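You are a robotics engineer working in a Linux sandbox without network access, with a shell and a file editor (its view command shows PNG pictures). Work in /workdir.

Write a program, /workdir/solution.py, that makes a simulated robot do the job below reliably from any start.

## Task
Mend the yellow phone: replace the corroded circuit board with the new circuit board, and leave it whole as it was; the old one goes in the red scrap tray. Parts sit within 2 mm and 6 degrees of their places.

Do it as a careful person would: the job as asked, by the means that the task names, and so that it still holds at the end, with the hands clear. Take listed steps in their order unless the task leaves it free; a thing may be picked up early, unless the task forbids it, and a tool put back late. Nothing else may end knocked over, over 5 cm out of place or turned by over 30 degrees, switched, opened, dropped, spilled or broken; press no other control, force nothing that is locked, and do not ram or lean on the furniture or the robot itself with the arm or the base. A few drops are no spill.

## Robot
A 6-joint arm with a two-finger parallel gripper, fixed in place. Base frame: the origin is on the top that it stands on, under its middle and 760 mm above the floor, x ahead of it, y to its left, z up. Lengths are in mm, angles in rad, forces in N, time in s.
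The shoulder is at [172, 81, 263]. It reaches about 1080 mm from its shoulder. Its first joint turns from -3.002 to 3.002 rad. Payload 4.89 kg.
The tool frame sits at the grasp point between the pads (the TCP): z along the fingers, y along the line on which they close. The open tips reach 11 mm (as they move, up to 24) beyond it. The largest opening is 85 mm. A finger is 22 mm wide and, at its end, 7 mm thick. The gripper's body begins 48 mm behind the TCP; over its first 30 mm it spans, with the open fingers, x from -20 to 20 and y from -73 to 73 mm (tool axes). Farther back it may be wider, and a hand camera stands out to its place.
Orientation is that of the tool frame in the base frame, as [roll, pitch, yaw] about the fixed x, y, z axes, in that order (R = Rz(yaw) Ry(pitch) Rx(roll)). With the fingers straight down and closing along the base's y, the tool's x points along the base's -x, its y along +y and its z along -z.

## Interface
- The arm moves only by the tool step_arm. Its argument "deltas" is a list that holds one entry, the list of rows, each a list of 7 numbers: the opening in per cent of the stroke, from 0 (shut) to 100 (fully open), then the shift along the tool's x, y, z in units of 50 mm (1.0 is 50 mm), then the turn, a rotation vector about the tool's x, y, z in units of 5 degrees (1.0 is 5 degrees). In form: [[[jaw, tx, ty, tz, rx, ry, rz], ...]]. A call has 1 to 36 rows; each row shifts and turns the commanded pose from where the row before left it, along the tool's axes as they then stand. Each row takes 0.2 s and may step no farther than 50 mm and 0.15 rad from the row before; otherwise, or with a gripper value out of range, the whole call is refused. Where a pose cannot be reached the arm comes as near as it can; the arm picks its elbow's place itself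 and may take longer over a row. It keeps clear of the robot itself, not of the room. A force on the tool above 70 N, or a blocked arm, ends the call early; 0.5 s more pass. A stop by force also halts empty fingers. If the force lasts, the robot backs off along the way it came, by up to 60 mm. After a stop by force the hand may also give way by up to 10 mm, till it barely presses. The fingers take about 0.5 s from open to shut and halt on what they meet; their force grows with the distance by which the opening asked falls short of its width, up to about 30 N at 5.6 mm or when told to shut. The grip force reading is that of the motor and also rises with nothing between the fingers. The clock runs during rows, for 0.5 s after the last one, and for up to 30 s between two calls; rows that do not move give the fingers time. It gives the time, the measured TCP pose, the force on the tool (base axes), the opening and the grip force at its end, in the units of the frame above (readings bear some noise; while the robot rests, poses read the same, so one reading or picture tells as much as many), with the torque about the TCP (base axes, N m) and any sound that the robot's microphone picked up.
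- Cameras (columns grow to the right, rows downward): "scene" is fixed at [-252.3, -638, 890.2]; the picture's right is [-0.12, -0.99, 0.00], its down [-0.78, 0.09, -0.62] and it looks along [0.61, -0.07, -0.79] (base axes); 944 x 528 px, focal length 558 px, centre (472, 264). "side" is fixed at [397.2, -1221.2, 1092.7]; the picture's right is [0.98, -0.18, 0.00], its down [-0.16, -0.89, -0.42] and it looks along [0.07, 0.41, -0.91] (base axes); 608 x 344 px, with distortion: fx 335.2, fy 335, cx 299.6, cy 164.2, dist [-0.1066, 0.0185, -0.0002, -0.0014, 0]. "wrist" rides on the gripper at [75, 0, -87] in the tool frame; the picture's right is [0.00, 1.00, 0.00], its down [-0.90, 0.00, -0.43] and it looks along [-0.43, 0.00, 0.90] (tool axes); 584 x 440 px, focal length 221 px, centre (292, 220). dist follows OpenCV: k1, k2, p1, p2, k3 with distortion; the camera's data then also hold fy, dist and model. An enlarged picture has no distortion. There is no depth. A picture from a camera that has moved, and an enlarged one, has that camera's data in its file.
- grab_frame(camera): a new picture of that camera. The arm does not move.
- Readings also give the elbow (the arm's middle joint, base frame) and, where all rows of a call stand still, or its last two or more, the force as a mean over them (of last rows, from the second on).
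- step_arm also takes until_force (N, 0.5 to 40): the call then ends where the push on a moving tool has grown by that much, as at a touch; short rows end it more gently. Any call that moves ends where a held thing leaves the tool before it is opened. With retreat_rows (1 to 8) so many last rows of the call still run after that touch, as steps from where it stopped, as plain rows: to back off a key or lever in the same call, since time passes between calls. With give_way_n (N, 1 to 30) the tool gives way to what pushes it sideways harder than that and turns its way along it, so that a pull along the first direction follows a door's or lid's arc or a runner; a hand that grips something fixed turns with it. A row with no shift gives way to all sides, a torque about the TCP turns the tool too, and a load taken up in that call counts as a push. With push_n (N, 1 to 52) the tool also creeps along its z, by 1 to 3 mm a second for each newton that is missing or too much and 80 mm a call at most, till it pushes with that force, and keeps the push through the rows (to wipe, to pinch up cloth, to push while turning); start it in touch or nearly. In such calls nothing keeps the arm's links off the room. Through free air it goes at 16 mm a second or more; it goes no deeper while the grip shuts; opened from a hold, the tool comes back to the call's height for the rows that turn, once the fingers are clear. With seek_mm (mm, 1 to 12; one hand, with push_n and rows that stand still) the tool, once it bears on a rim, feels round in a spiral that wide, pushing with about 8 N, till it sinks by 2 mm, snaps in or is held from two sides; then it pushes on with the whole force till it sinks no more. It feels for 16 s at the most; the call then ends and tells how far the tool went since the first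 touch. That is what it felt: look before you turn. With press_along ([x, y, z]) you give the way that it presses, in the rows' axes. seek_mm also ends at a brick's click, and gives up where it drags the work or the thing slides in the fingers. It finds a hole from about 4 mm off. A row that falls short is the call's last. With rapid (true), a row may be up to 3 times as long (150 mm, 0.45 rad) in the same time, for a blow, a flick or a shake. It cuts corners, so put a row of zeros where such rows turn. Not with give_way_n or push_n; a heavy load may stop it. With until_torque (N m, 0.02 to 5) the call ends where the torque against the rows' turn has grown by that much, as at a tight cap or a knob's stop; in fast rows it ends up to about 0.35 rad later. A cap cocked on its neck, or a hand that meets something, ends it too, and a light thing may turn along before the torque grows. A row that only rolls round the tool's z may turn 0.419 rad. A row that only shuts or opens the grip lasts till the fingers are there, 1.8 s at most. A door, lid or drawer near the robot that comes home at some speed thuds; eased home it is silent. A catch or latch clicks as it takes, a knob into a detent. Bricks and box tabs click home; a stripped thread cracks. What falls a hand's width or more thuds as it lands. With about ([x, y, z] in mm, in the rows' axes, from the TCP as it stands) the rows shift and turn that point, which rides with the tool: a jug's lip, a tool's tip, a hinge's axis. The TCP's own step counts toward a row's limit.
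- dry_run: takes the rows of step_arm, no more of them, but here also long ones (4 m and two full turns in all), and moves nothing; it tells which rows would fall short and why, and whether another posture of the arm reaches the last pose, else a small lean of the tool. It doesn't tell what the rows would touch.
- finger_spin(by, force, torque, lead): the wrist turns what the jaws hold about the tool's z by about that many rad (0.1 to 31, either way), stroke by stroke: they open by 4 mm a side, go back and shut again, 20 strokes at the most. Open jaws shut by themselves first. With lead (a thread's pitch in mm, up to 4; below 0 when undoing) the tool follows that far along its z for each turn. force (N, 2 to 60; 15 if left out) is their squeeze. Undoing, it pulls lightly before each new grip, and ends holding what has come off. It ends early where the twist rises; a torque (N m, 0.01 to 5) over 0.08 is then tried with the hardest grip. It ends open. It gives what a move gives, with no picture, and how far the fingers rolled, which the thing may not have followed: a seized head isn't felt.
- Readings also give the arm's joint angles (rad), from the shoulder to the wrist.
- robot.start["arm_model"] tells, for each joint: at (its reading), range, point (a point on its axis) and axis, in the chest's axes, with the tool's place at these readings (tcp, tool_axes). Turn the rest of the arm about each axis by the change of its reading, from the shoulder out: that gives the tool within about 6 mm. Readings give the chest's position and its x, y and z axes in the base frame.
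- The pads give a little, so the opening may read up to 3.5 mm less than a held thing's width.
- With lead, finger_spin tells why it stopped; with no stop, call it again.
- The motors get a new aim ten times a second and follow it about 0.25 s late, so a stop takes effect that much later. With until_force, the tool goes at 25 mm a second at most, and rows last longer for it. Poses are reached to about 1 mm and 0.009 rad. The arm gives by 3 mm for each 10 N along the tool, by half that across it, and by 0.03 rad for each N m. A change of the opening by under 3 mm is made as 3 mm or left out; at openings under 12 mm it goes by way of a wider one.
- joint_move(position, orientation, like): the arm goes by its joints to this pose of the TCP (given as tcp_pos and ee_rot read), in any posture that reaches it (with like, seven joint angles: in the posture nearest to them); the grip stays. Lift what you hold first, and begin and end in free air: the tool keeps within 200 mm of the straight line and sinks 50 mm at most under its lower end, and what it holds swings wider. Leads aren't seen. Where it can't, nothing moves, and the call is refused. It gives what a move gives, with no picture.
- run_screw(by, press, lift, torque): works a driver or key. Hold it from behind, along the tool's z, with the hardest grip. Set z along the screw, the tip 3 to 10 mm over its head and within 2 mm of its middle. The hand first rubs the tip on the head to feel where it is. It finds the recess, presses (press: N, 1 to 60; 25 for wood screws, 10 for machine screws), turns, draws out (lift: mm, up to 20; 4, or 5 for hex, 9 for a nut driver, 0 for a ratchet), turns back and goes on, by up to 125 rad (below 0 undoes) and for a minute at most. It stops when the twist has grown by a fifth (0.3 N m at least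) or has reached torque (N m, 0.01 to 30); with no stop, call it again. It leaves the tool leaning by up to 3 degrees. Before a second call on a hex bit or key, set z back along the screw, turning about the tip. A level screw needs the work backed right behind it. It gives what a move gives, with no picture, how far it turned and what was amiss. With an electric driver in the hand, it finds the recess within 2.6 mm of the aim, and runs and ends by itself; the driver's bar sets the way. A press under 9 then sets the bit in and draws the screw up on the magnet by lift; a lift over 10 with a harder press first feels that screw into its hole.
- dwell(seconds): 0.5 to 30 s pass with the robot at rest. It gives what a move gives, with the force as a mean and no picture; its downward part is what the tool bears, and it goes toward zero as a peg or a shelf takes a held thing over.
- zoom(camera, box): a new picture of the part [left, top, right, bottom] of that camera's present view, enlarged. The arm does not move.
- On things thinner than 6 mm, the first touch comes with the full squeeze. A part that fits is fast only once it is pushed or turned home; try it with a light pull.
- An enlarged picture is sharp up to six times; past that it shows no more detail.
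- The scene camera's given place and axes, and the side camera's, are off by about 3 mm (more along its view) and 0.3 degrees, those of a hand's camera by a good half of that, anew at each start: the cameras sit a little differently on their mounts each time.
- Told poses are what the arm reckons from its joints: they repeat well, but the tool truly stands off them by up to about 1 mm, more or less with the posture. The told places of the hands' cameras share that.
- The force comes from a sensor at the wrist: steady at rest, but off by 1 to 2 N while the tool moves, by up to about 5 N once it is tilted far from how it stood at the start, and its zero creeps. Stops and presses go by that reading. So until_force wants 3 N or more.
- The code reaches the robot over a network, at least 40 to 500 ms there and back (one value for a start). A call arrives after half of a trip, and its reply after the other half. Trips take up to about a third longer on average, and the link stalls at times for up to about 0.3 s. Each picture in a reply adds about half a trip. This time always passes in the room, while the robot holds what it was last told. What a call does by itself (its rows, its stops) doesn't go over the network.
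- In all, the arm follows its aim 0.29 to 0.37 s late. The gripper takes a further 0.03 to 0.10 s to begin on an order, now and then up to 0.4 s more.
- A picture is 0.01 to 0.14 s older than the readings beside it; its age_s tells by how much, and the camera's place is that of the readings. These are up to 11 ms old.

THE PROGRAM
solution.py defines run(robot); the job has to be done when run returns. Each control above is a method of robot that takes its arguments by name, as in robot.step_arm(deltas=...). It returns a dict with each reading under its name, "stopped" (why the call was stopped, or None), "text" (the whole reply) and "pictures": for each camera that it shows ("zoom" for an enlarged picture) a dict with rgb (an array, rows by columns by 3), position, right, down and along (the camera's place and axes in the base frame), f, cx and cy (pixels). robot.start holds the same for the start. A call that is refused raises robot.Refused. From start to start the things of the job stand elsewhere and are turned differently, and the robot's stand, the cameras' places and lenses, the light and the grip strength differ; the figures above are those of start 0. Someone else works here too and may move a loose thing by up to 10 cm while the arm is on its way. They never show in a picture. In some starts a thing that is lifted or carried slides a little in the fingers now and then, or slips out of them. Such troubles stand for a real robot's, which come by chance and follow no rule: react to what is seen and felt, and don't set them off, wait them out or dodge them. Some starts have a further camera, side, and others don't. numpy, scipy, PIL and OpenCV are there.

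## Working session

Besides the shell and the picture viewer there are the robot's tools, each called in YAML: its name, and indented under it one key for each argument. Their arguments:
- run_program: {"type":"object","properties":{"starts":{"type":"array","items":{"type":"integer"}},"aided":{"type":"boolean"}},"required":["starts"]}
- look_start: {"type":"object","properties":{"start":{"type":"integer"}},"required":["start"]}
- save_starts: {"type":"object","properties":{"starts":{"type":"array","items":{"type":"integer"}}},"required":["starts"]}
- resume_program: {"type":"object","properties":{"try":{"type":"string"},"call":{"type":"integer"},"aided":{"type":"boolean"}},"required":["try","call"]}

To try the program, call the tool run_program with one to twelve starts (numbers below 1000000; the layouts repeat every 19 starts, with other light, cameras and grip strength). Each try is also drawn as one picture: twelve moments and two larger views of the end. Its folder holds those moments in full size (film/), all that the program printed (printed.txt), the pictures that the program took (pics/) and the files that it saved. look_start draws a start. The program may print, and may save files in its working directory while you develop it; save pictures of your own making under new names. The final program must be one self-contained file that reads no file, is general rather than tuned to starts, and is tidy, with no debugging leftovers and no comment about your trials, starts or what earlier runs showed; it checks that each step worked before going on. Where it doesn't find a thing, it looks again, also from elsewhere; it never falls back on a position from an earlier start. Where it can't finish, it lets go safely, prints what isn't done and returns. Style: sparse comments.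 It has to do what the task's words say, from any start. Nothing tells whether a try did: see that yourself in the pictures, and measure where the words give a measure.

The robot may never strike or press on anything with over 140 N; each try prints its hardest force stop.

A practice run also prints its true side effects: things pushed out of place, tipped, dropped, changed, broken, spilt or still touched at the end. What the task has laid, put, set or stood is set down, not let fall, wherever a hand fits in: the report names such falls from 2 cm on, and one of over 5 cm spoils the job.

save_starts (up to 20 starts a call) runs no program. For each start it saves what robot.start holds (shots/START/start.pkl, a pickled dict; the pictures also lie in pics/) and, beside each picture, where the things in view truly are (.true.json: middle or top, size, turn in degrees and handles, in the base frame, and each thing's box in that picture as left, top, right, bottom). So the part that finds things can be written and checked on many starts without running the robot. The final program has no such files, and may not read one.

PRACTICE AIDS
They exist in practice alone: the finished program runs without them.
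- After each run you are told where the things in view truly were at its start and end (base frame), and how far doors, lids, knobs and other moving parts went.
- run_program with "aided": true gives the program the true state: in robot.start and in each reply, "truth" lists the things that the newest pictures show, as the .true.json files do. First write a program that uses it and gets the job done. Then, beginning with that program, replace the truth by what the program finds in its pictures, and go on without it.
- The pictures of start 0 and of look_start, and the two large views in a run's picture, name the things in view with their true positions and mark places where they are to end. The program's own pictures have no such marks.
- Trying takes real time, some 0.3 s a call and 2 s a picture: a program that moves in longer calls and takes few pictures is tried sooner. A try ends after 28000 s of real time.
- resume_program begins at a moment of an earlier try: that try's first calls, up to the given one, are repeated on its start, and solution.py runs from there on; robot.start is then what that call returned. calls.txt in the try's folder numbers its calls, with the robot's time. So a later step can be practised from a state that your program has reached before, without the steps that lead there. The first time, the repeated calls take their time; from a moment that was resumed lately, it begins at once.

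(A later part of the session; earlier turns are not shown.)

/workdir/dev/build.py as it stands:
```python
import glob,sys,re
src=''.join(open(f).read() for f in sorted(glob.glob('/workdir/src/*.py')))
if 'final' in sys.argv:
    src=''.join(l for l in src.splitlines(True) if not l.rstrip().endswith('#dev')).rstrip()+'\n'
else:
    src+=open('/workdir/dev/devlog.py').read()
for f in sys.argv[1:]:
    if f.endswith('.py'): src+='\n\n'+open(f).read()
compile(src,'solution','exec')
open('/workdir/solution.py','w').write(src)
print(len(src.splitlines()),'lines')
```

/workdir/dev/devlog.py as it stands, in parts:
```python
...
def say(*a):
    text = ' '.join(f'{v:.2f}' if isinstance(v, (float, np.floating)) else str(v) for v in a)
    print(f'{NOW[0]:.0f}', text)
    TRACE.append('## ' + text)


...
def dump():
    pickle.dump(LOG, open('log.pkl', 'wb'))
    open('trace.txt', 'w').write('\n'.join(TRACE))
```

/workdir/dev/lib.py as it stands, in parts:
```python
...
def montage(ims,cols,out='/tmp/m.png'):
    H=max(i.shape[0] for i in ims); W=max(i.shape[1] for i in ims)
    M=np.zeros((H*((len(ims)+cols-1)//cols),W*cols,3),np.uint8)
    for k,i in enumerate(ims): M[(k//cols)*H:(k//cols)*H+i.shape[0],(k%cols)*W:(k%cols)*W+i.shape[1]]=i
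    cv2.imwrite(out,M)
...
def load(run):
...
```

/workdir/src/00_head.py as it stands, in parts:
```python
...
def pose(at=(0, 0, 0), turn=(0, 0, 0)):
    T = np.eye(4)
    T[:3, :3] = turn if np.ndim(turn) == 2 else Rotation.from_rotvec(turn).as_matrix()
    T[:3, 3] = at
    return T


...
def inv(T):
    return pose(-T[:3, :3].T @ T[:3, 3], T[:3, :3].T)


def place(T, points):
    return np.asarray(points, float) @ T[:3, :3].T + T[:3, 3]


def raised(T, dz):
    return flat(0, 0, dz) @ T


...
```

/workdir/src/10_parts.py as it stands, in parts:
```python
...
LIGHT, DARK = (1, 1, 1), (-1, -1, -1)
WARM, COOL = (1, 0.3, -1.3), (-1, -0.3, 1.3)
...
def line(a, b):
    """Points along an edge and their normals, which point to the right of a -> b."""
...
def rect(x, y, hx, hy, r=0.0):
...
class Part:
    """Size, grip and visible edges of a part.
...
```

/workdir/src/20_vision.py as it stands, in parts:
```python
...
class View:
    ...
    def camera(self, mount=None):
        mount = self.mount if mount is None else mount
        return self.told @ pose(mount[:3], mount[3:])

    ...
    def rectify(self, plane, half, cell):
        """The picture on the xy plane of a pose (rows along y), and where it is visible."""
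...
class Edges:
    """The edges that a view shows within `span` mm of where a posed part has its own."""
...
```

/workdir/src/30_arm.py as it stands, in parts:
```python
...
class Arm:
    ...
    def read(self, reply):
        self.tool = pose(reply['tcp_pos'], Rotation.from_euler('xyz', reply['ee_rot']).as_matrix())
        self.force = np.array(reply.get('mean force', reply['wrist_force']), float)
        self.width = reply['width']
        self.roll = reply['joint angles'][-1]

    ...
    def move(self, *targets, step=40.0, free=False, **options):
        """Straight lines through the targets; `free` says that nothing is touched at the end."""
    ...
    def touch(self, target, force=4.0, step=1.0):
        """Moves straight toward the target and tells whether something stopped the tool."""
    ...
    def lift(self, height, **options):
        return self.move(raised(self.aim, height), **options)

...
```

```bash
cd /workdir; for r in 011_start1 011_start3 012_start3; do echo $r; grep -v "^##" runs/$r/trace.txt | cut -d'|' -f1 | grep -B5 -A1 -m1 "pop" | cut -c1-150; done; for r in 009_start3 008_start3 008_start0; do echo $r; grep -v "^##" runs/$r/trace.txt | cut -d'|' -f1 | grep -B1 "pop" | cut -c1-150 | tail -6; done
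```

```text
011_start1
26.3 [-0.2   0.31 74.72] [-3.142, -0.005, 1.576] F[0.6, -0.1, 0.7] M[0.01, 0.08, 0.0] w67.2 g0.1    
29.1 [ 0.4  -0.5  57.62] [-3.142, -0.005, 1.576] F[0.9, 0.4, 0.3] M[-0.08, 0.13, 0.0] w67.2 g0.1 {'until_force': 6}   
31.0 [ 0.9   0.   57.62] [3.136, 0.002, 1.576] F[0.8, -0.5, 0.0] M[0.08, 0.12, 0.0] w61.2 g0.0    
33.0 [ 0.3   0.   57.52] [3.138, 0.002, 1.576] F[0.0, -0.6, 0.4] M[0.08, 0.05, 0.0] w58.1 g32.0    
35.2 [ 0.3   0.   57.52] [3.138, 0.002, 1.576] F[1.3, -1.1, -2.6] M[0.1, 0.04, 0.0] w58.1 g31.8    
37.3 [ 0.4  -0.1  59.72] [3.138, 0.002, 1.576] F[-0.5, -0.3, 0.0] M[0.04, -0.06, -0.01] w58.1 g32.0   pop 
38.5 [ 0.5  -0.1  62.52] [3.138, 0.002, 1.576] F[1.2, -0.3, 0.1] M[0.03, 0.17, -0.02] w58.1 g31.7    
011_start3
24.9 [ 0.9   0.44 57.47] [-3.136, 0.002, 0.794] F[-0.7, -0.2, 0.3] M[0.04, -0.1, 0.01] w60.9 g0.1    
26.4 [-0.23  0.45 57.47] [-3.131, 0.002, 0.792] F[-3.0, 3.8, 1.9] M[0.11, 0.16, -0.01] w58.0 g36.1    
27.3 [-0.16  0.37 57.47] [-3.131, 0.002, 0.792] F[-2.1, 3.1, 0.3] M[0.09, 0.16, 0.0] w58.0 g35.2    
28.2 [-0.16  0.37 57.47] [-3.131, 0.002, 0.792] F[-1.3, 2.2, -2.1] M[0.1, 0.18, -0.02] w58.0 g35.1    
29.1 [-0.16  0.37 57.47] [-3.13, 0.002, 0.792] F[-1.7, 2.6, -5.0] M[0.09, 0.16, -0.02] w58.0 g35.6    
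30.0 [ 1.25 -0.2  61.47] [-3.14, -0.002, 0.792] F[0.0, 0.2, -0.3] M[-0.01, 0.02, -0.01] w58.0 g35.0   pop 
30.9 [ 1.32  0.01 64.27] [-3.14, -0.002, 0.792] F[0.0, -0.2, -0.5] M[0.01, 0.0, -0.01] w58.0 g35.4    
012_start3
38.6 [ 501.8 -530.7   58.5] [3.14, -0.009, 0.787] F[0.3, -0.4, -14.4] M[-0.12, 0.16, 0.08] w58.0 g34.9    
39.5 [ 502.2 -530.2   59. ] [3.14, 0.007, 0.78] F[0.6, 0.8, -14.7] M[0.25, -0.24, 0.06] w58.0 g34.7    
40.4 [ 501.9 -531.1   58.8] [-3.128, -0.002, 0.779] F[0.0, -0.9, -15.8] M[-0.02, -0.19, -0.08] w58.0 g35.1    
41.3 [ 501.4 -530.2   58.5] [3.128, -0.002, 0.779] F[-0.3, 0.1, -15.5] M[0.14, 0.01, 0.04] w58.0 g34.9    
42.2 [ 501.5 -530.2   58.1] [3.14, 0.0, 0.764] F[-0.9, 0.1, -15.7] M[0.11, -0.13, 0.07] w58.0 g35.1    
43.9 [ 501.7 -530.5   63.2] [3.14, 0.0, 0.794] F[-0.2, -0.4, -0.6] M[0.05, -0.02, 0.01] w58.0 g35.6   pop 
46.0 [ 501.7 -530.6   59.4] [3.14, -0.002, 0.785] F[0.2, 0.1, 0.6] M[-0.02, 0.03, 0.01] w58.0 g35.2 {'until_force': 4} stopped in row 7: the force on 
009_start3
--
67.8 [ 0.13 45.57 62.89] [-3.14, -0.005, 0.785] F[-0.5, -0.1, 0.2] M[0.02, -0.06, 0.03] w60.0 g0.0    
70.0 [-0.01 45.57 62.79] [-3.139, -0.005, 0.785] F[-0.2, 0.2, -0.1] M[-0.02, -0.01, 0.01] w50.8 g35.2   pop 
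--
86.3 [  0.51 -38.15  62.39] [-3.136, -0.005, 0.785] F[-0.1, -0.1, 0.1] M[0.02, -0.02, 0.02] w60.0 g0.1    
87.8 [  0.37 -38.15  62.39] [-3.136, -0.005, 0.785] F[-0.6, 0.1, 0.2] M[0.01, -0.05, 0.01] w50.8 g35.2   pop 
008_start3
--
71.7 [-0.99 46.05 62.19] [-3.138, 0.0, 0.782] F[-0.3, 0.2, -0.1] M[-0.02, -0.04, 0.01] w60.0 g0.1   
73.8 [-0.92 46.12 62.39] [-3.138, 0.0, 0.782] F[-0.3, 0.1, 0.3] M[-0.02, -0.03, 0.01] w50.8 g35.0   pop
--
89.7 [  0.32 -37.1   62.69] [-3.14, 0.0, 0.782] F[-0.3, -0.3, 0.4] M[0.04, -0.04, 0.0] w60.0 g0.0   
91.8 [  0.04 -36.96  62.59] [3.136, -0.004, 0.782] F[-0.6, -0.1, 0.3] M[0.02, -0.06, 0.01] w51.2 g35.5   pop
008_start0
--
69.5 [-0.12 45.59 62.17] [3.141, 0.002, 0.794] F[0.2, 0.2, -0.4] M[-0.03, 0.02, 0.01] w60.1 g0.1   
71.0 [-0.12 45.59 62.07] [3.141, 0.002, 0.787] F[0.1, 0.1, -0.4] M[-0.01, -0.01, 0.01] w51.3 g29.2   pop
--
87.5 [ -0.43 -37.29  62.57] [-3.137, 0.0, 0.785] F[0.2, -0.3, -0.6] M[0.03, 0.03, 0.01] w60.5 g0.1   
89.6 [ -0.57 -37.29  62.57] [3.141, -0.007, 0.785] F[0.3, -0.2, -0.4] M[0.05, 0.06, 0.01] w50.8 g29.7   pop
```

```bash
cd /workdir; cat > /tmp/t4.py <<'E'
exec(open('/workdir/dev/lib.py').read())
L=load('009'); P=L[8]['phone']; m=L[8]['mount']; ims=[]
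for i,z in((1,20),(2,20),(3,20),(4,20)):
    v=L[i]['view']; v.mount=m
    im,_,xs,ys=v.rectify(raised(P,z),(55,100),.25)
    im=im.astype(np.uint8)[::-1,:,::-1].copy()
    for k in range(-100,101,10):
        cv2.line(im,(0,400-4*k),(12,400-4*k),(0,255,0));cv2.line(im,(220+4*k,0),(220+4*k,12),(0,255,0))
    for x,y in rect(0,0,42,85)[:,:2]: cv2.circle(im,(int(220+4*x),int(400-4*y)),1,(0,0,255),-1)
    ims.append(im)
montage(ims,4)
E
python /tmp/t4.py
```

```text
(no output)
```

View /tmp/m.png

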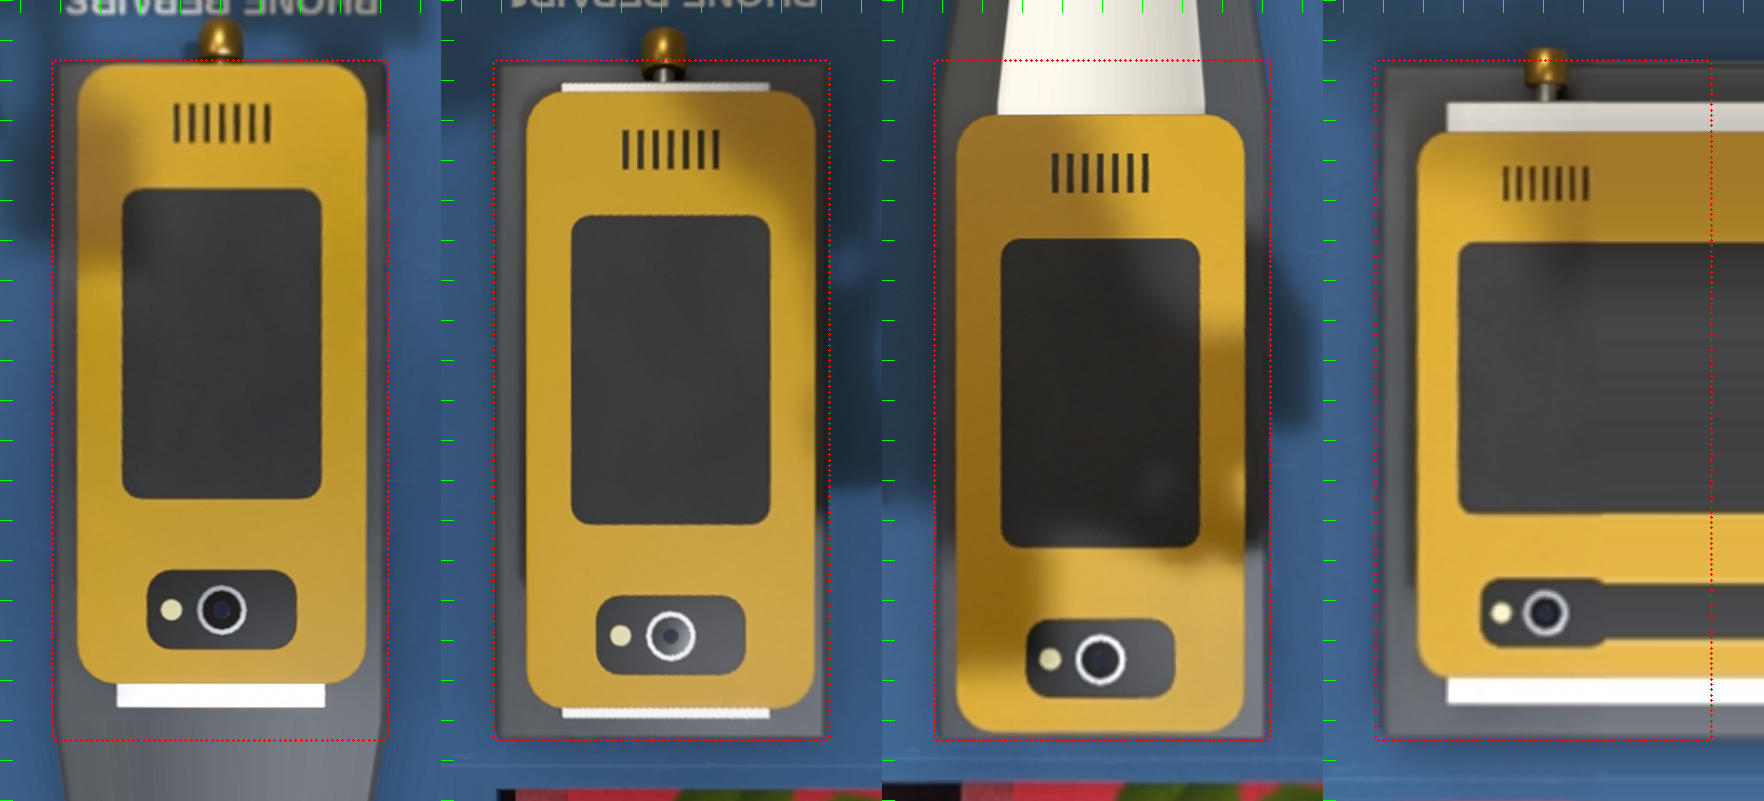

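```bash
cd /workdir; cat > /tmp/t5.py <<'E'
exec(open('/workdir/dev/lib.py').read())
data=[]
for r in('009','008_start0','008_start3','010'):
    L=load(r); k=[e for e in L if e['tag']=='locate'][0]; P=k['phone']
    for e in L:
        if e['tag'] in('view','locate','survey','placed','hunt','end'):
            e['view'].mount=k['mount']
            if r=='010' and e['tag']=='end': continue
            data.append((e['view'],P))
def study(name,a,b,z,tint,span=1.5):
    part=Part('x',0,(1,1),0,z,marks=[(line(a,b),z,tint)])
    rows=[]
    for v,P in data:
        e=Edges(v,part,P,span)
        if e.found.sum()<8: continue
        n=part.normals[0]; eye=place(inv(P),v.camera()[:3,3])-e.points.mean(0)
        rows.append(((eye@n)/eye[2],np.median(e.offset[e.found]),e.found.sum()))
    rows=np.array(sorted(rows)); print(name,' '.join(f'{s:.2f}:{o:.2f}' for s,o,n in rows))
study('base+u',(41.5,-80),(41.5,80),19,WARM,2.5)
study('base-u',(-41.5,80),(-41.5,-80),19,WARM,2.5)
study('base+v',(40,84.5),(10,84.5),19,WARM,2.5)
study('base-v',(-40,-84.5),(40,-84.5),19,WARM,2.5)
study('jaw+v out',(23,70.5),(-23,70.5),36.4,LIGHT)
study('jaw+v in',(-23,61.5),(23,61.5),36.4,LIGHT)
study('jaw-v out',(-23,-70.5),(23,-70.5),36.4,LIGHT)
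E
python /tmp/t5.py
```

```text
base+u -0.36:-1.94 -0.34:0.68 -0.34:-2.38 -0.34:0.66 -0.30:0.45 -0.30:0.54 -0.29:0.62 -0.29:0.98 -0.29:0.17 -0.29:0.25 -0.29:0.71 -0.29:0.60 -0.29:0.47 -0.29:0.48 -0.29:0.47 -0.29:0.76 -0.29:0.16 -0.29:0.60 -0.28:0.65 -0.28:0.57 -0.28:0.55 -0.28:0.15 -0.28:0.69 -0.28:0.52 -0.28:0.55 -0.27:0.66 -0.26:0.65 -0.26:0.57 -0.26:0.57 -0.19:0.13 -0.17:0.38 -0.13:0.20 -0.13:0.20 -0.13:1.32 -0.13:1.32 -0.13:1.26 -0.13:1.26 -0.12:1.02 -0.12:1.02
base-u -0.34:0.60 -0.33:1.05 -0.33:0.66 -0.32:0.71 -0.32:0.47 -0.32:0.56 -0.32:0.74 -0.32:0.47 -0.31:1.03 -0.31:0.31 -0.31:1.00 -0.31:0.71 -0.31:0.72 -0.31:0.73 -0.30:0.61 -0.30:1.12 -0.30:0.59 -0.29:0.53 -0.29:0.47 -0.29:0.44 -0.28:0.66 -0.27:0.55 -0.27:0.67 -0.27:0.66 -0.26:0.68 -0.21:0.49 -0.21:0.41 -0.21:0.42 -0.19:0.70 -0.18:0.77 -0.14:-0.02 -0.14:-0.02 -0.14:-0.21 -0.14:-0.21 -0.13:-0.23 -0.13:-0.23 -0.13:0.97 -0.13:0.97
base+v -0.75:0.47 -0.74:0.58 -0.74:0.52 -0.74:0.07 -0.57:1.01 -0.57:0.89 -0.57:0.98 -0.57:0.98 -0.24:0.02 -0.24:0.02 -0.24:0.36 -0.24:0.36 -0.24:0.29 -0.24:0.29 -0.24:1.15 -0.24:1.15 -0.07:0.19
base-v -1.18:1.32 -1.17:1.29 -1.12:-2.39 -1.11:-2.37 -1.10:2.03 -0.89:2.06 -0.89:2.25 -0.88:1.59 -0.79:1.65 -0.78:1.89 -0.77:1.82 -0.73:0.27 -0.71:-0.54 -0.71:-0.75 -0.71:-0.93 -0.56:1.17 -0.56:1.17 -0.55:1.05 -0.55:1.15 -0.29:0.41 -0.29:0.41 -0.29:0.40 -0.29:0.40 -0.29:0.98 -0.29:0.98 -0.29:0.68 -0.29:0.68 -0.29:1.39 -0.29:1.39 -0.29:0.91 -0.29:0.91 -0.29:1.43 -0.29:1.43 -0.29:1.15 -0.29:1.15
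jaw+v out -0.74:1.32 -0.74:1.34 -0.73:1.21 -0.73:1.12 -0.54:0.09 -0.54:0.02 -0.54:0.07 -0.54:0.13 -0.33:0.37 -0.21:0.08 -0.21:0.08 -0.21:0.17 -0.21:0.17 -0.21:0.39 -0.21:0.39 -0.21:0.40 -0.21:0.40 -0.21:0.59 -0.21:0.59 -0.21:0.49 -0.21:0.49 -0.21:1.08 -0.21:1.08 -0.21:1.06 -0.21:1.06 0.01:0.79 0.02:0.71 0.03:1.01 0.03:0.96 0.41:1.18 0.41:1.38 0.41:0.95
jaw+v in -0.49:0.34 -0.48:0.72 -0.48:0.30 -0.47:-1.37 -0.11:-1.18 -0.10:-1.06 -0.10:-0.78 -0.09:-0.92 -0.09:-0.81 -0.09:-1.14 -0.09:-0.77 -0.09:-0.89 0.47:1.27 0.47:1.45 0.48:1.36 0.66:0.78
jaw-v out -1.23:0.15 -1.20:1.63 -1.16:-0.24 -1.16:-0.35 -1.14:-0.49 -1.05:-0.09 -0.90:-0.05 -0.90:0.03 -0.89:-0.47 -0.78:-0.08 -0.78:0.10 -0.77:0.10 -0.72:1.31 -0.70:1.18 -0.69:1.06 -0.69:0.89 -0.52:0.29 -0.52:0.39 -0.52:0.32 -0.52:0.40 -0.33:0.77 -0.33:0.65 -0.32:0.82 -0.32:0.74 -0.26:0.40 -0.26:0.40 -0.26:0.43 -0.26:0.43 -0.26:1.11 -0.26:1.11 -0.26:0.85 -0.26:0.85 -0.26:1.26 -0.26:1.26 -0.26:1.11 -0.26:1.11 -0.26:1.21 -0.26:1.21 -0.26:1.33 -0.26:1.33
```

```bash
cd /workdir; cat > dev/x_pull.py <<'E'
def run(robot):
    robot.start['pictures'] = robot.grab_frame(camera='wrist')['pictures']
    arm = Arm(robot); arm.opening = 50
    hand = arm.aim.copy()
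    def heard():
        h = arm.heard; arm.heard = ''; return h
    V = dict(roll=((0,0,0),(.018,0,0)), pitch=((0,0,0),(0,.018,0)), yaw=((0,0,0),(0,0,.018)), side=((0,1,0),(0,0,0)), along=((1,0,0),(0,0,0)), none=((0,0,0),(0,0,0)))
    for rnd in range(2):
      for name, (s, t) in V.items():
        res = []
        arm.lift(3.0); h = heard()
        res.append(f'pull {arm.force[2]:.0f} {h}')
        base = arm.aim.copy()
        for k in (1, -1, 2, -2):
            if 'pop' in h: break
            arm.move(base @ pose(k * np.array(s), k * np.array(t))); h = heard()
            res.append(f'{k}:{h}')
        arm.move(base); arm.move(hand); h += heard()
        if 'pop' in h:
            arm.touch(raised(hand, -18), 34, 2); res.append('push ' + heard())
            arm.move(hand)
        say(name, res, arm.tool[:3, 3] - hand[:3, 3], arm.force)
    dump()
E
python dev/build.py dev/x_pull.py
```

```text
918 lines
```

resume_program:
  try: "runs/010_start3"
  call: 19

```text
start 3: the program ran to its end; ended at 115 s after 86 calls; force stops 1, the hardest at 70 N; side effects: fix shell is still touched; picture: runs/013_start3/film.png
truly, at the start (base frame, mm): new circuit board middle [357.0, -385.0, 17.0], turned 135.0 degrees; phone shell middle [502.0, -530.0, 43.0], turned 135.0 degrees; red scrap tray top [643.0, -672.0, 12.0], turned 135.0 degrees
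truly, at the end (base frame, mm): new circuit board middle [357.0, -385.0, 17.0], turned 135.0 degrees; phone shell middle [502.0, -530.0, 46.0], turned 135.0 degrees; red scrap tray top [643.0, -672.0, 12.0], turned 135.0 degrees; phone holder middle [502.0, -531.0, 26.0], turned 135.0 degrees; blue repair mat middle [509.0, -523.0, 8.0], turned 135.0 degrees; scrap tray middle [643.0, -672.0, 19.0], turned 135.0 degrees; screw dish middle [184.0, -417.0, 7.0], turned 135.0 degrees; star bit middle [280.0, -792.0, 16.0], turned 132.0 degrees; star bit middle [296.0, -809.0, 16.0], turned 132.0 degrees; star bit middle [329.0, -850.0, 16.0], turned 132.0 degrees; wallet flap middle [217.0, -767.0, 13.0], turned to 0.0 degrees (shut 178.0, open 0.0); bit wallet middle [285.0, -844.0, 18.0], turned 132.0 degrees; star bit middle [245.0, -820.0, 16.0], turned 132.0 degrees; cross bit middle [251.0, -825.0, 16.0], turned 132.0 degrees; flat bit middle [256.0, -830.0, 16.0], turned 132.0 degrees; opening strip middle [452.0, -918.0, 12.0], turned 140.0 degrees
truly, parts that move: wallet flap turns from 178 (shut) to 0 (open) degrees: 0 at the start, 0 to 0 on the way, 0 at the end
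39 roll ['pull -5 ', '1:', '-1:', '2:', '-2:'] [0.2 0.2 0. ] [-0.8  0.7  0. ]
45 pitch ['pull -5 ', '1:', '-1:', '2:', '-2:'] [0.3 0.3 0.3] [-1.5  1.6  2.2]
52 STOP stopped in row 10: the force on the tool passed its limit at 70 N (the readings are from after the stop); the commanded pose is now the measured one
52 yaw ['pull -6 ', '1:pop', 'push '] [-0.3  0.2 -2.1] [ 0.4 -1.3 -0.5]
59 side ['pull -0 ', '1:', '-1:', '2:', '-2:'] [-0.1  0.  -1.3] [ 0.  -0.1 -0.2]
68 along ['pull -0 ', '1:', '-1:', '2:pop', 'push '] [-0.5  0.  -1.3] [ 0.  -0.1  0.1]
74 none ['pull -0 ', '1:', '-1:', '2:', '-2:'] [-0.4  0.1 -1.3] [0.1 0.  0.1]
80 roll ['pull -0 ', '1:', '-1:', '2:', '-2:'] [-0.6  0.2 -0.8] [-0.2 -0.2 -0.1]
87 pitch ['pull -0 ', '1:', '-1:', '2:', '-2:'] [ 0.   0.1 -0.9] [-0.1  0.  -0.1]
96 yaw ['pull -0 ', '1:', '-1:', '2:pop', 'push '] [-0.2  0.3 -1.2] [-0.3 -0.3 -0.2]
102 side ['pull -0 ', '1:', '-1:', '2:', '-2:'] [-0.1  0.5 -1. ] [-0.1  0.   0.1]
108 along ['pull -0 ', '1:', '-1:', '2:', '-2:'] [ 0.2  0.  -0.6] [-0.4  0.  -0.2]
115 none ['pull -0 ', '1:', '-1:', '2:', '-2:'] [ 0.   0.2 -0.7] [-0.2 -0.1  0. ]
```

```bash
cd /workdir; grep -v "^##" runs/013_start3/trace.txt | cut -d'|' -f1 | sed -n '14,36p' | cut -c1-150; ls runs/013_start3/film
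```

```text
45.3 [ 502.4 -530.5   58.3] [3.142, 0.011, 0.785] F[-1.5, 1.6, 2.2] M[-0.05, 0.28, 0.02] w58.0 g34.7    
46.2 [ 502.4 -530.5   58.3] [3.14, 0.009, 0.785] F[0.1, -1.4, -5.9] M[-0.04, 0.06, -0.02] w58.0 g35.2    
47.0 [ 502.2 -531.    60.4] [-3.14, 0.0, 0.763] F[-0.4, -0.2, 0.2] M[0.0, -0.05, 0.0] w58.0 g35.1   pop 
48.0 [ 502.3 -531.    60.1] [-3.141, 0.002, 0.78] F[-0.1, 0.2, 0.1] M[-0.03, -0.01, 0.01] w58.0 g35.2    
48.8 [ 502.3 -531.    59.5] [-3.141, 0.004, 0.78] F[-0.6, 1.5, 4.6] M[-0.03, 0.08, -0.02] w58.0 g35.3    
51.6 [ 502.4 -531.2   54.7] [-3.142, 0.002, 0.784] F[-1.0, 1.4, 4.4] M[0.04, 0.02, 0.03] w58.0 g35.2 {'until_force': 34} stopped in row 10: the force 
52.5 [ 501.8 -530.6   55.9] [3.138, 0.004, 0.782] F[0.4, -1.3, -0.5] M[0.01, -0.05, 0.01] w58.0 g34.6    
53.4 [ 501.8 -530.5   58.7] [3.14, 0.004, 0.782] F[0.0, -0.5, -0.3] M[0.06, -0.01, 0.01] w58.0 g34.9    
54.3 [ 502.8 -530.6   58.9] [3.14, 0.004, 0.782] F[-0.3, 0.0, -0.1] M[-0.01, -0.04, 0.01] w58.0 g34.5    
55.2 [ 500.8 -530.4   58.6] [3.14, 0.004, 0.782] F[0.1, -0.4, -0.4] M[0.05, 0.02, 0.01] w58.0 g35.1    
56.1 [ 503.3 -531.8   58.8] [-3.141, 0.004, 0.784] F[-1.0, 0.7, 0.2] M[0.02, -0.01, 0.04] w58.0 g34.3    
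57.0 [ 501.  -529.4   59.1] [3.138, 0.004, 0.784] F[2.0, -0.8, 0.1] M[-0.05, -0.07, 0.06] w58.0 g35.4    
57.9 [ 501.7 -530.6   58.8] [3.14, 0.004, 0.782] F[-0.3, 0.0, -0.2] M[-0.02, -0.05, 0.01] w58.0 g34.8    
58.8 [ 502.  -530.8   56.7] [3.14, 0.004, 0.782] F[0.0, -0.1, -0.2] M[0.0, -0.01, 0.03] w58.0 g34.8    
59.6 [ 501.8 -530.8   58.9] [3.14, 0.004, 0.782] F[-0.2, 0.3, -0.4] M[-0.07, -0.03, 0.01] w58.0 g34.8    
60.5 [ 502.  -529.7   59.1] [3.14, 0.004, 0.782] F[-0.6, 0.3, -0.3] M[-0.04, -0.08, 0.01] w58.0 g34.9    
61.4 [ 501.3 -531.5   59.2] [3.14, 0.004, 0.782] F[-0.4, -0.2, -0.3] M[0.02, -0.06, 0.0] w58.0 g34.6    
62.3 [ 503.2 -529.6   59.2] [3.14, 0.005, 0.784] F[-2.1, -2.4, -0.4] M[0.0, -0.01, 0.05] w58.0 g34.9   pop 
63.2 [ 501.8 -530.2   58.7] [3.14, 0.002, 0.782] F[0.0, 0.2, -0.2] M[-0.03, 0.0, 0.01] w58.0 g34.6    
64.1 [ 501.9 -530.5   56.4] [3.14, 0.004, 0.782] F[-0.3, 0.0, -0.1] M[-0.01, -0.05, 0.01] w58.0 g34.6   snap 
67.0 [ 502.3 -531.2   54.8] [-3.14, 0.002, 0.784] F[-0.6, 0.0, 3.3] M[0.0, -0.06, 0.0] w58.0 g34.5 {'until_force': 34} stopped in row 10: the force on
67.9 [ 501.6 -530.8   56.7] [3.136, -0.002, 0.784] F[0.0, -0.1, 0.1] M[0.0, -0.05, 0.01] w58.0 g35.1    
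68.8 [ 501.7 -530.8   59.7] [3.136, -0.002, 0.784] F[-0.1, 0.0, -0.4] M[0.0, -0.03, 0.01] w58.0 g35.1    
00_31s.png
01_36s.png
02_47s.png
03_52s.png
04_63s.png
05_69s.png
06_80s.png
07_85s.png
08_96s.png
09_101s.png
10_113s.png
11_115s.png
```

View /workdir/runs/013_start3/film.png

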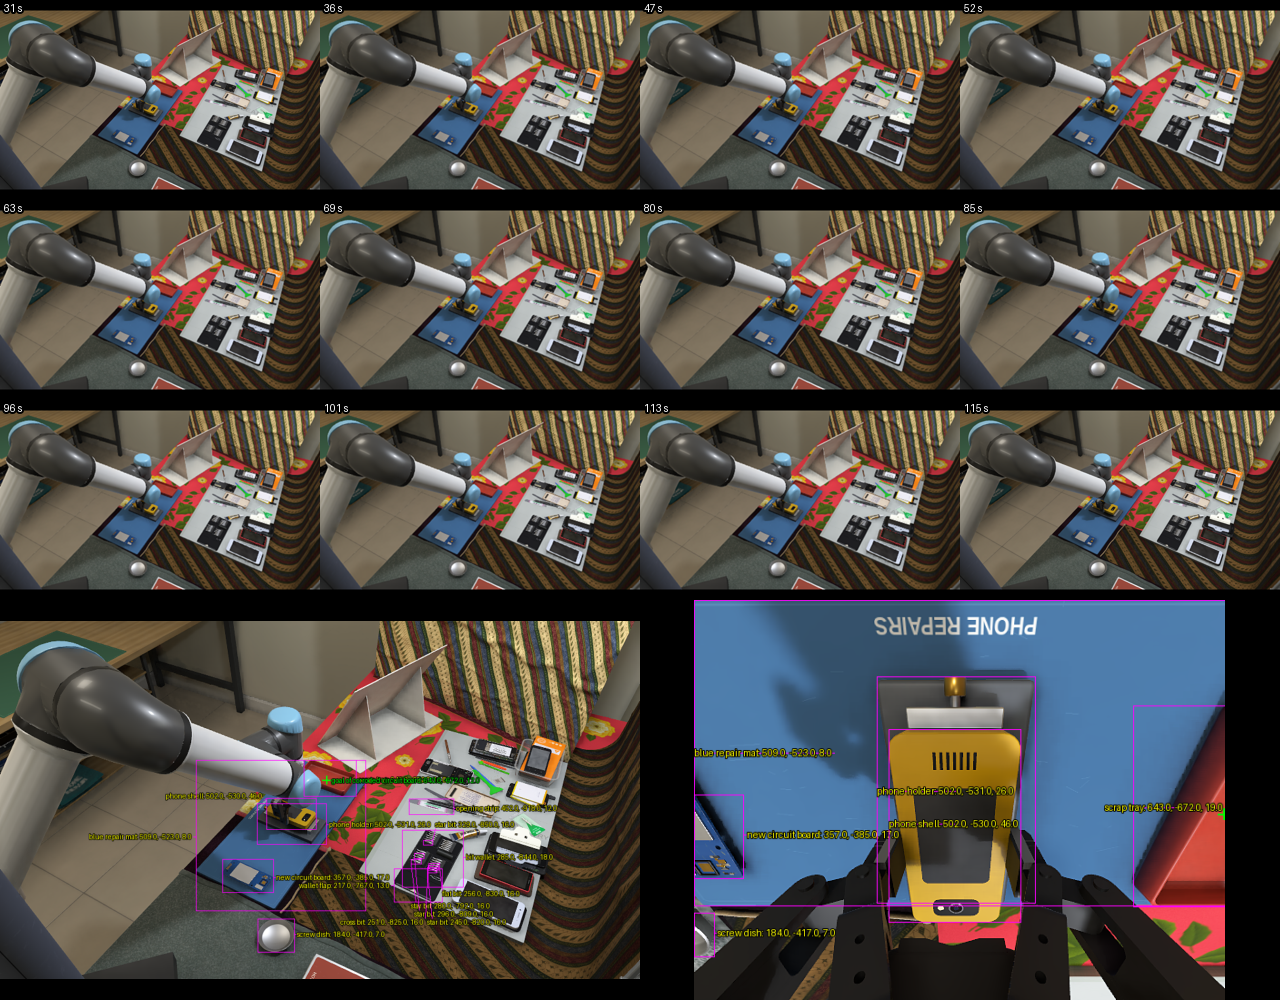

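```bash
cd /workdir; ls; wc -l src/*; cat src/00_head.py src/10_parts.py src/15_models.py
```

```text
dev
pics
runs
shots
solution.py
src
start0
   63 src/00_head.py
   72 src/10_parts.py
   48 src/15_models.py
  208 src/20_vision.py
   28 src/25_colour.py
  124 src/30_arm.py
  312 src/40_job.py
  855 total
"""Replaces the yellow phone's corroded circuit board.

Poses are 4x4 matrices in mm. A part's frame is that of the phone while the part
is in its place: x across the phone, y toward the loudspeaker, z up from the bench.
"""
import cv2
import numpy as np
from scipy import fft
from scipy.spatial.transform import Rotation


class Trouble(Exception):
    pass


def pose(at=(0, 0, 0), turn=(0, 0, 0)):
    T = np.eye(4)
    T[:3, :3] = turn if np.ndim(turn) == 2 else Rotation.from_rotvec(turn).as_matrix()
    T[:3, 3] = at
    return T


def flat(x, y, z=0.0, yaw=0.0):
    return pose((x, y, z), (0, 0, yaw))


def inv(T):
    return pose(-T[:3, :3].T @ T[:3, 3], T[:3, :3].T)


def place(T, points):
    return np.asarray(points, float) @ T[:3, :3].T + T[:3, 3]


def raised(T, dz):
    return flat(0, 0, dz) @ T


def rotvec(T):
    return Rotation.from_matrix(T[:3, :3]).as_rotvec()


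def yaw_of(T):
    return np.arctan2(T[1, 0] - T[0, 1], T[0, 0] + T[1, 1])


def tilt_of(T):
    return np.arccos(np.clip(T[2, 2], -1, 1))


def wrap(angle):
    return (angle + np.pi) % (2 * np.pi) - np.pi


def corners(xs, ys, zs):
    return np.array([(x, y, z) for x in xs for y in ys for z in zs], float)


def tip_reach(opening):
    """How far the fingertips stand beyond the TCP; they swing on an arc."""
    return np.sqrt(57.5 ** 2 - (opening / 2 - 5.5) ** 2) - 33.45


# ---------------------------------------------------------------- the parts

LIGHT, DARK = (1, 1, 1), (-1, -1, -1)
WARM, COOL = (1, 0.3, -1.3), (-1, -0.3, 1.3)
GOLD, INK, ANY = (1.2, 0.8, -0.6), (-1.3, -1, 0), (0, 0, 0)


def line(a, b):
    """Points along an edge and their normals, which point to the right of a -> b."""
    a, b = np.array(a, float), np.array(b, float)
    length = np.linalg.norm(b - a)
    along = (b - a) / length
    if length < 2.2:
        return np.zeros((0, 4))
    s = np.linspace(0.8, length - 0.8, max(2, int(length / 1.3)))
    return np.c_[a + s[:, None] * along, np.tile((along[1], -along[0]), (len(s), 1))]


def arc(x, y, r, start=0.0, sweep=2 * np.pi):
    n = int(sweep * max(r, 2.6) / 1.1)
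    a = start + (np.arange(n) + 0.5) / n * sweep
    return np.c_[x + r * np.cos(a), y + r * np.sin(a), np.cos(a), np.sin(a)]


def polygon(*points):
    return np.vstack([line(a, b) for a, b in zip(points, points[1:] + points[:1])])


def rect(x, y, hx, hy, r=0.0):
    a, b = hx - r, hy - r
    edges = [line((x + hx, y - b), (x + hx, y + b)), line((x + a, y + hy), (x - a, y + hy)),
             line((x - hx, y + b), (x - hx, y - b)), line((x - a, y - hy), (x + a, y - hy))]
    if r > 2:
        edges += [arc(x + i * a, y + j * b, r, k * np.pi / 2, np.pi / 2)
                  for k, (i, j) in enumerate(((1, 1), (-1, 1), (-1, -1), (1, -1)))]
    return np.vstack(edges)


def frame_outline(inner, ear, end):
    """Outline of a black frame: rounded at the phone's end, with two ears at the battery."""
    s = np.sign(end)
    body = rect(0, end - s * 50, 25.5, 50, 7)
    body = body[s * body[:, 1] > s * ear + 0.8]
    return np.vstack([body, line((-s * 22, inner), (s * 22, inner))])


class Part:
    """Size, grip and visible edges of a part.

    marks: (edge points, height, colour of the inside against the outside) of flat prints.
    walls: the same with the wall's foot added, for outlines.
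    """

    def __init__(self, name, middle, half, foot, top, tips=None, snaps=False, blue=False, marks=(), walls=(), symmetry=1):
        self.name, self.half, self.foot, self.top, self.tips = name, half, foot, top, tips
        self.width = 2 * half[0]
        self.snaps, self.blue, self.symmetry = snaps, blue, symmetry
        self.middle = np.array([0, middle, top], float)
        self.box = corners((-half[0], half[0]), (middle - half[1], middle + half[1]), (foot, top))
        self.face = self.middle + corners(*(np.linspace(-0.8, 0.8, 7) * h for h in half), (0,))
        groups = [(e, z, tint, z) for e, z, tint in marks] + list(walls)
        table = np.vstack([np.c_[e, np.tile((z, low, *tint), (len(e), 1))] for e, z, tint, low in groups])
        self.points = table[:, [0, 1, 4]]
        self.normals = np.c_[table[:, 2:4], np.zeros(len(table))]
        self.lows = table[:, 5]
        self.tints = table[:, 6:] / np.maximum(np.linalg.norm(table[:, 6:], axis=1, keepdims=True), 1e-9)
        self.is_mark = self.lows == self.points[:, 2]

    def around(self, T, margin):
        return place(T, self.box + np.sign(self.box - self.middle) * (margin, margin, 0))


def circuit_board(name, blue):
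    return Part(
        name, 0, (25.5, 59), 38.6, 40.2, tips=36.9, blue=blue,
        marks=[(rect(0, 9, 22, 28), 41.3, ANY), (rect(-16, -44.7, 5, 9.5), 41.5, ANY),
               (rect(0, -47.2, 4.6, 4.6), 40.4, GOLD), (rect(0, -47.2, 8.1, 8.1, 1), 41.3, DARK)]
        + [(rect(x, 54.1, 1.2, 3.05), 40.3, GOLD) for x in range(-8, 9, 4)]
        + [(arc(s * x, y, 1.95), 40.1, ANY) for x, y in PINS for s in (-1, 1)],
        walls=[(rect(0, 0, 25.5, 59, 7), 40.2, ANY, 39.6)])


PINS = ((14, 50.15), (20, -27.2))
SHELL = Part(
    'shell', 0, (29, 62), 36, 50, tips=38, snaps=True,
    marks=[(rect(0, 5.85, 19.9, 30.9, 4), 50, INK), (rect(0, -47.2, 14.9, 7.95, 5), 50, INK),
           (arc(0, -47.2, 4.95), 50.4, LIGHT), (arc(0, -47.2, 3.75), 50.4, DARK),
           (arc(-10, -47.2, 2.15), 50.2, LIGHT)]
    + [(rect(x, 49.8, 0.6, 4), 50, INK) for x in range(-9, 10, 3)],
    walls=[(rect(0, 0, 29, 62, 9), 49.7, WARM, 35.8)])
BATTERY = Part(
    'battery', 9, (22.5, 29), 41.3, 47.3, tips=42.4,
    marks=[(rect(0, -17, 21.5, 2.35), 47.3, WARM), (polygon((-4.3, -6.45), (0, -12.05), (4.3, -6.45)), 47.3, DARK)],
    walls=[(rect(0, 9, 22.5, 29, 1.5), 47, LIGHT, 41.9)])
SPEAKER = Part(
    'loudspeaker', 46, (25.5, 13), 40.2, 47.6, tips=42, snaps=True,
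    marks=[(rect(0, 49.3, 9.05, 6.3), 47.65, LIGHT), (rect(0, 49.3, 6.05, 3.8), 47.7, DARK)]
    + [(arc(x, 50.1, 2.07), 47.45, ANY) for x in (-14, 14)],
    walls=[(frame_outline(39, 33, 59), 47.3, ANY, 40.4)])
COVER = Part(
    'camera cover', -37, (25.5, 22), 40.2, 47.6, tips=42, snaps=True,
    marks=[(rect(0, -27.15, 10.07, 3.05, 1), 47.6, LIGHT), (rect(0, -32.6, 21, 0.4), 47.65, LIGHT),
           (rect(-15.3, -48.85, 3.6, 0.66), 47.65, LIGHT), (rect(-16.8, -52.95, 5.1, 0.76), 47.65, LIGHT),
           (arc(0, -47.3, 5.03), 47.3, ANY)]
    + [(rect(x, -44.3, 0.36, 11), 47.7, LIGHT) for x in (-8.63, 8.63)],
    walls=[(frame_outline(-21.1, -15, -59), 47.4, ANY, 40.4)])
BLOCK = Part(
    'camera block', -47.2, (6, 6), 40.3, 45.2, tips=42.5, symmetry=4,
    marks=[(arc(0, -47.2, 2.86), 47.05, LIGHT), (arc(0, -47.2, 1.94), 47.1, DARK)],
    walls=[(rect(0, -47.2, 5.85, 5.85, 0.5), 45.1, ANY, 40.4), (arc(0, -47.2, 3.95), 46.5, DARK, 45.2)])
OLD_BOARD = circuit_board('corroded board', blue=False)
NEW_BOARD = circuit_board('new board', blue=True)
CHASSIS = Part(
    'chassis', 0, (29, 62), 30, 38.5,
    marks=[(rect(0, 0, 16.85, 55.85), 38.5, ANY)]
    + [(rect(0, y, 23.1, 4.5), 36.4, LIGHT) for y in (-66, 66)]
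    + [(arc(s * x, y, 0.6), 44.9, GOLD) for x, y in PINS for s in (-1, 1)])
TRAY = Part('scrap tray', 0, (42.5, 77.5), 8, 30, symmetry=2, walls=[(rect(0, 0, 42.5, 77.5, 8), 29.5, WARM, 9)])
```

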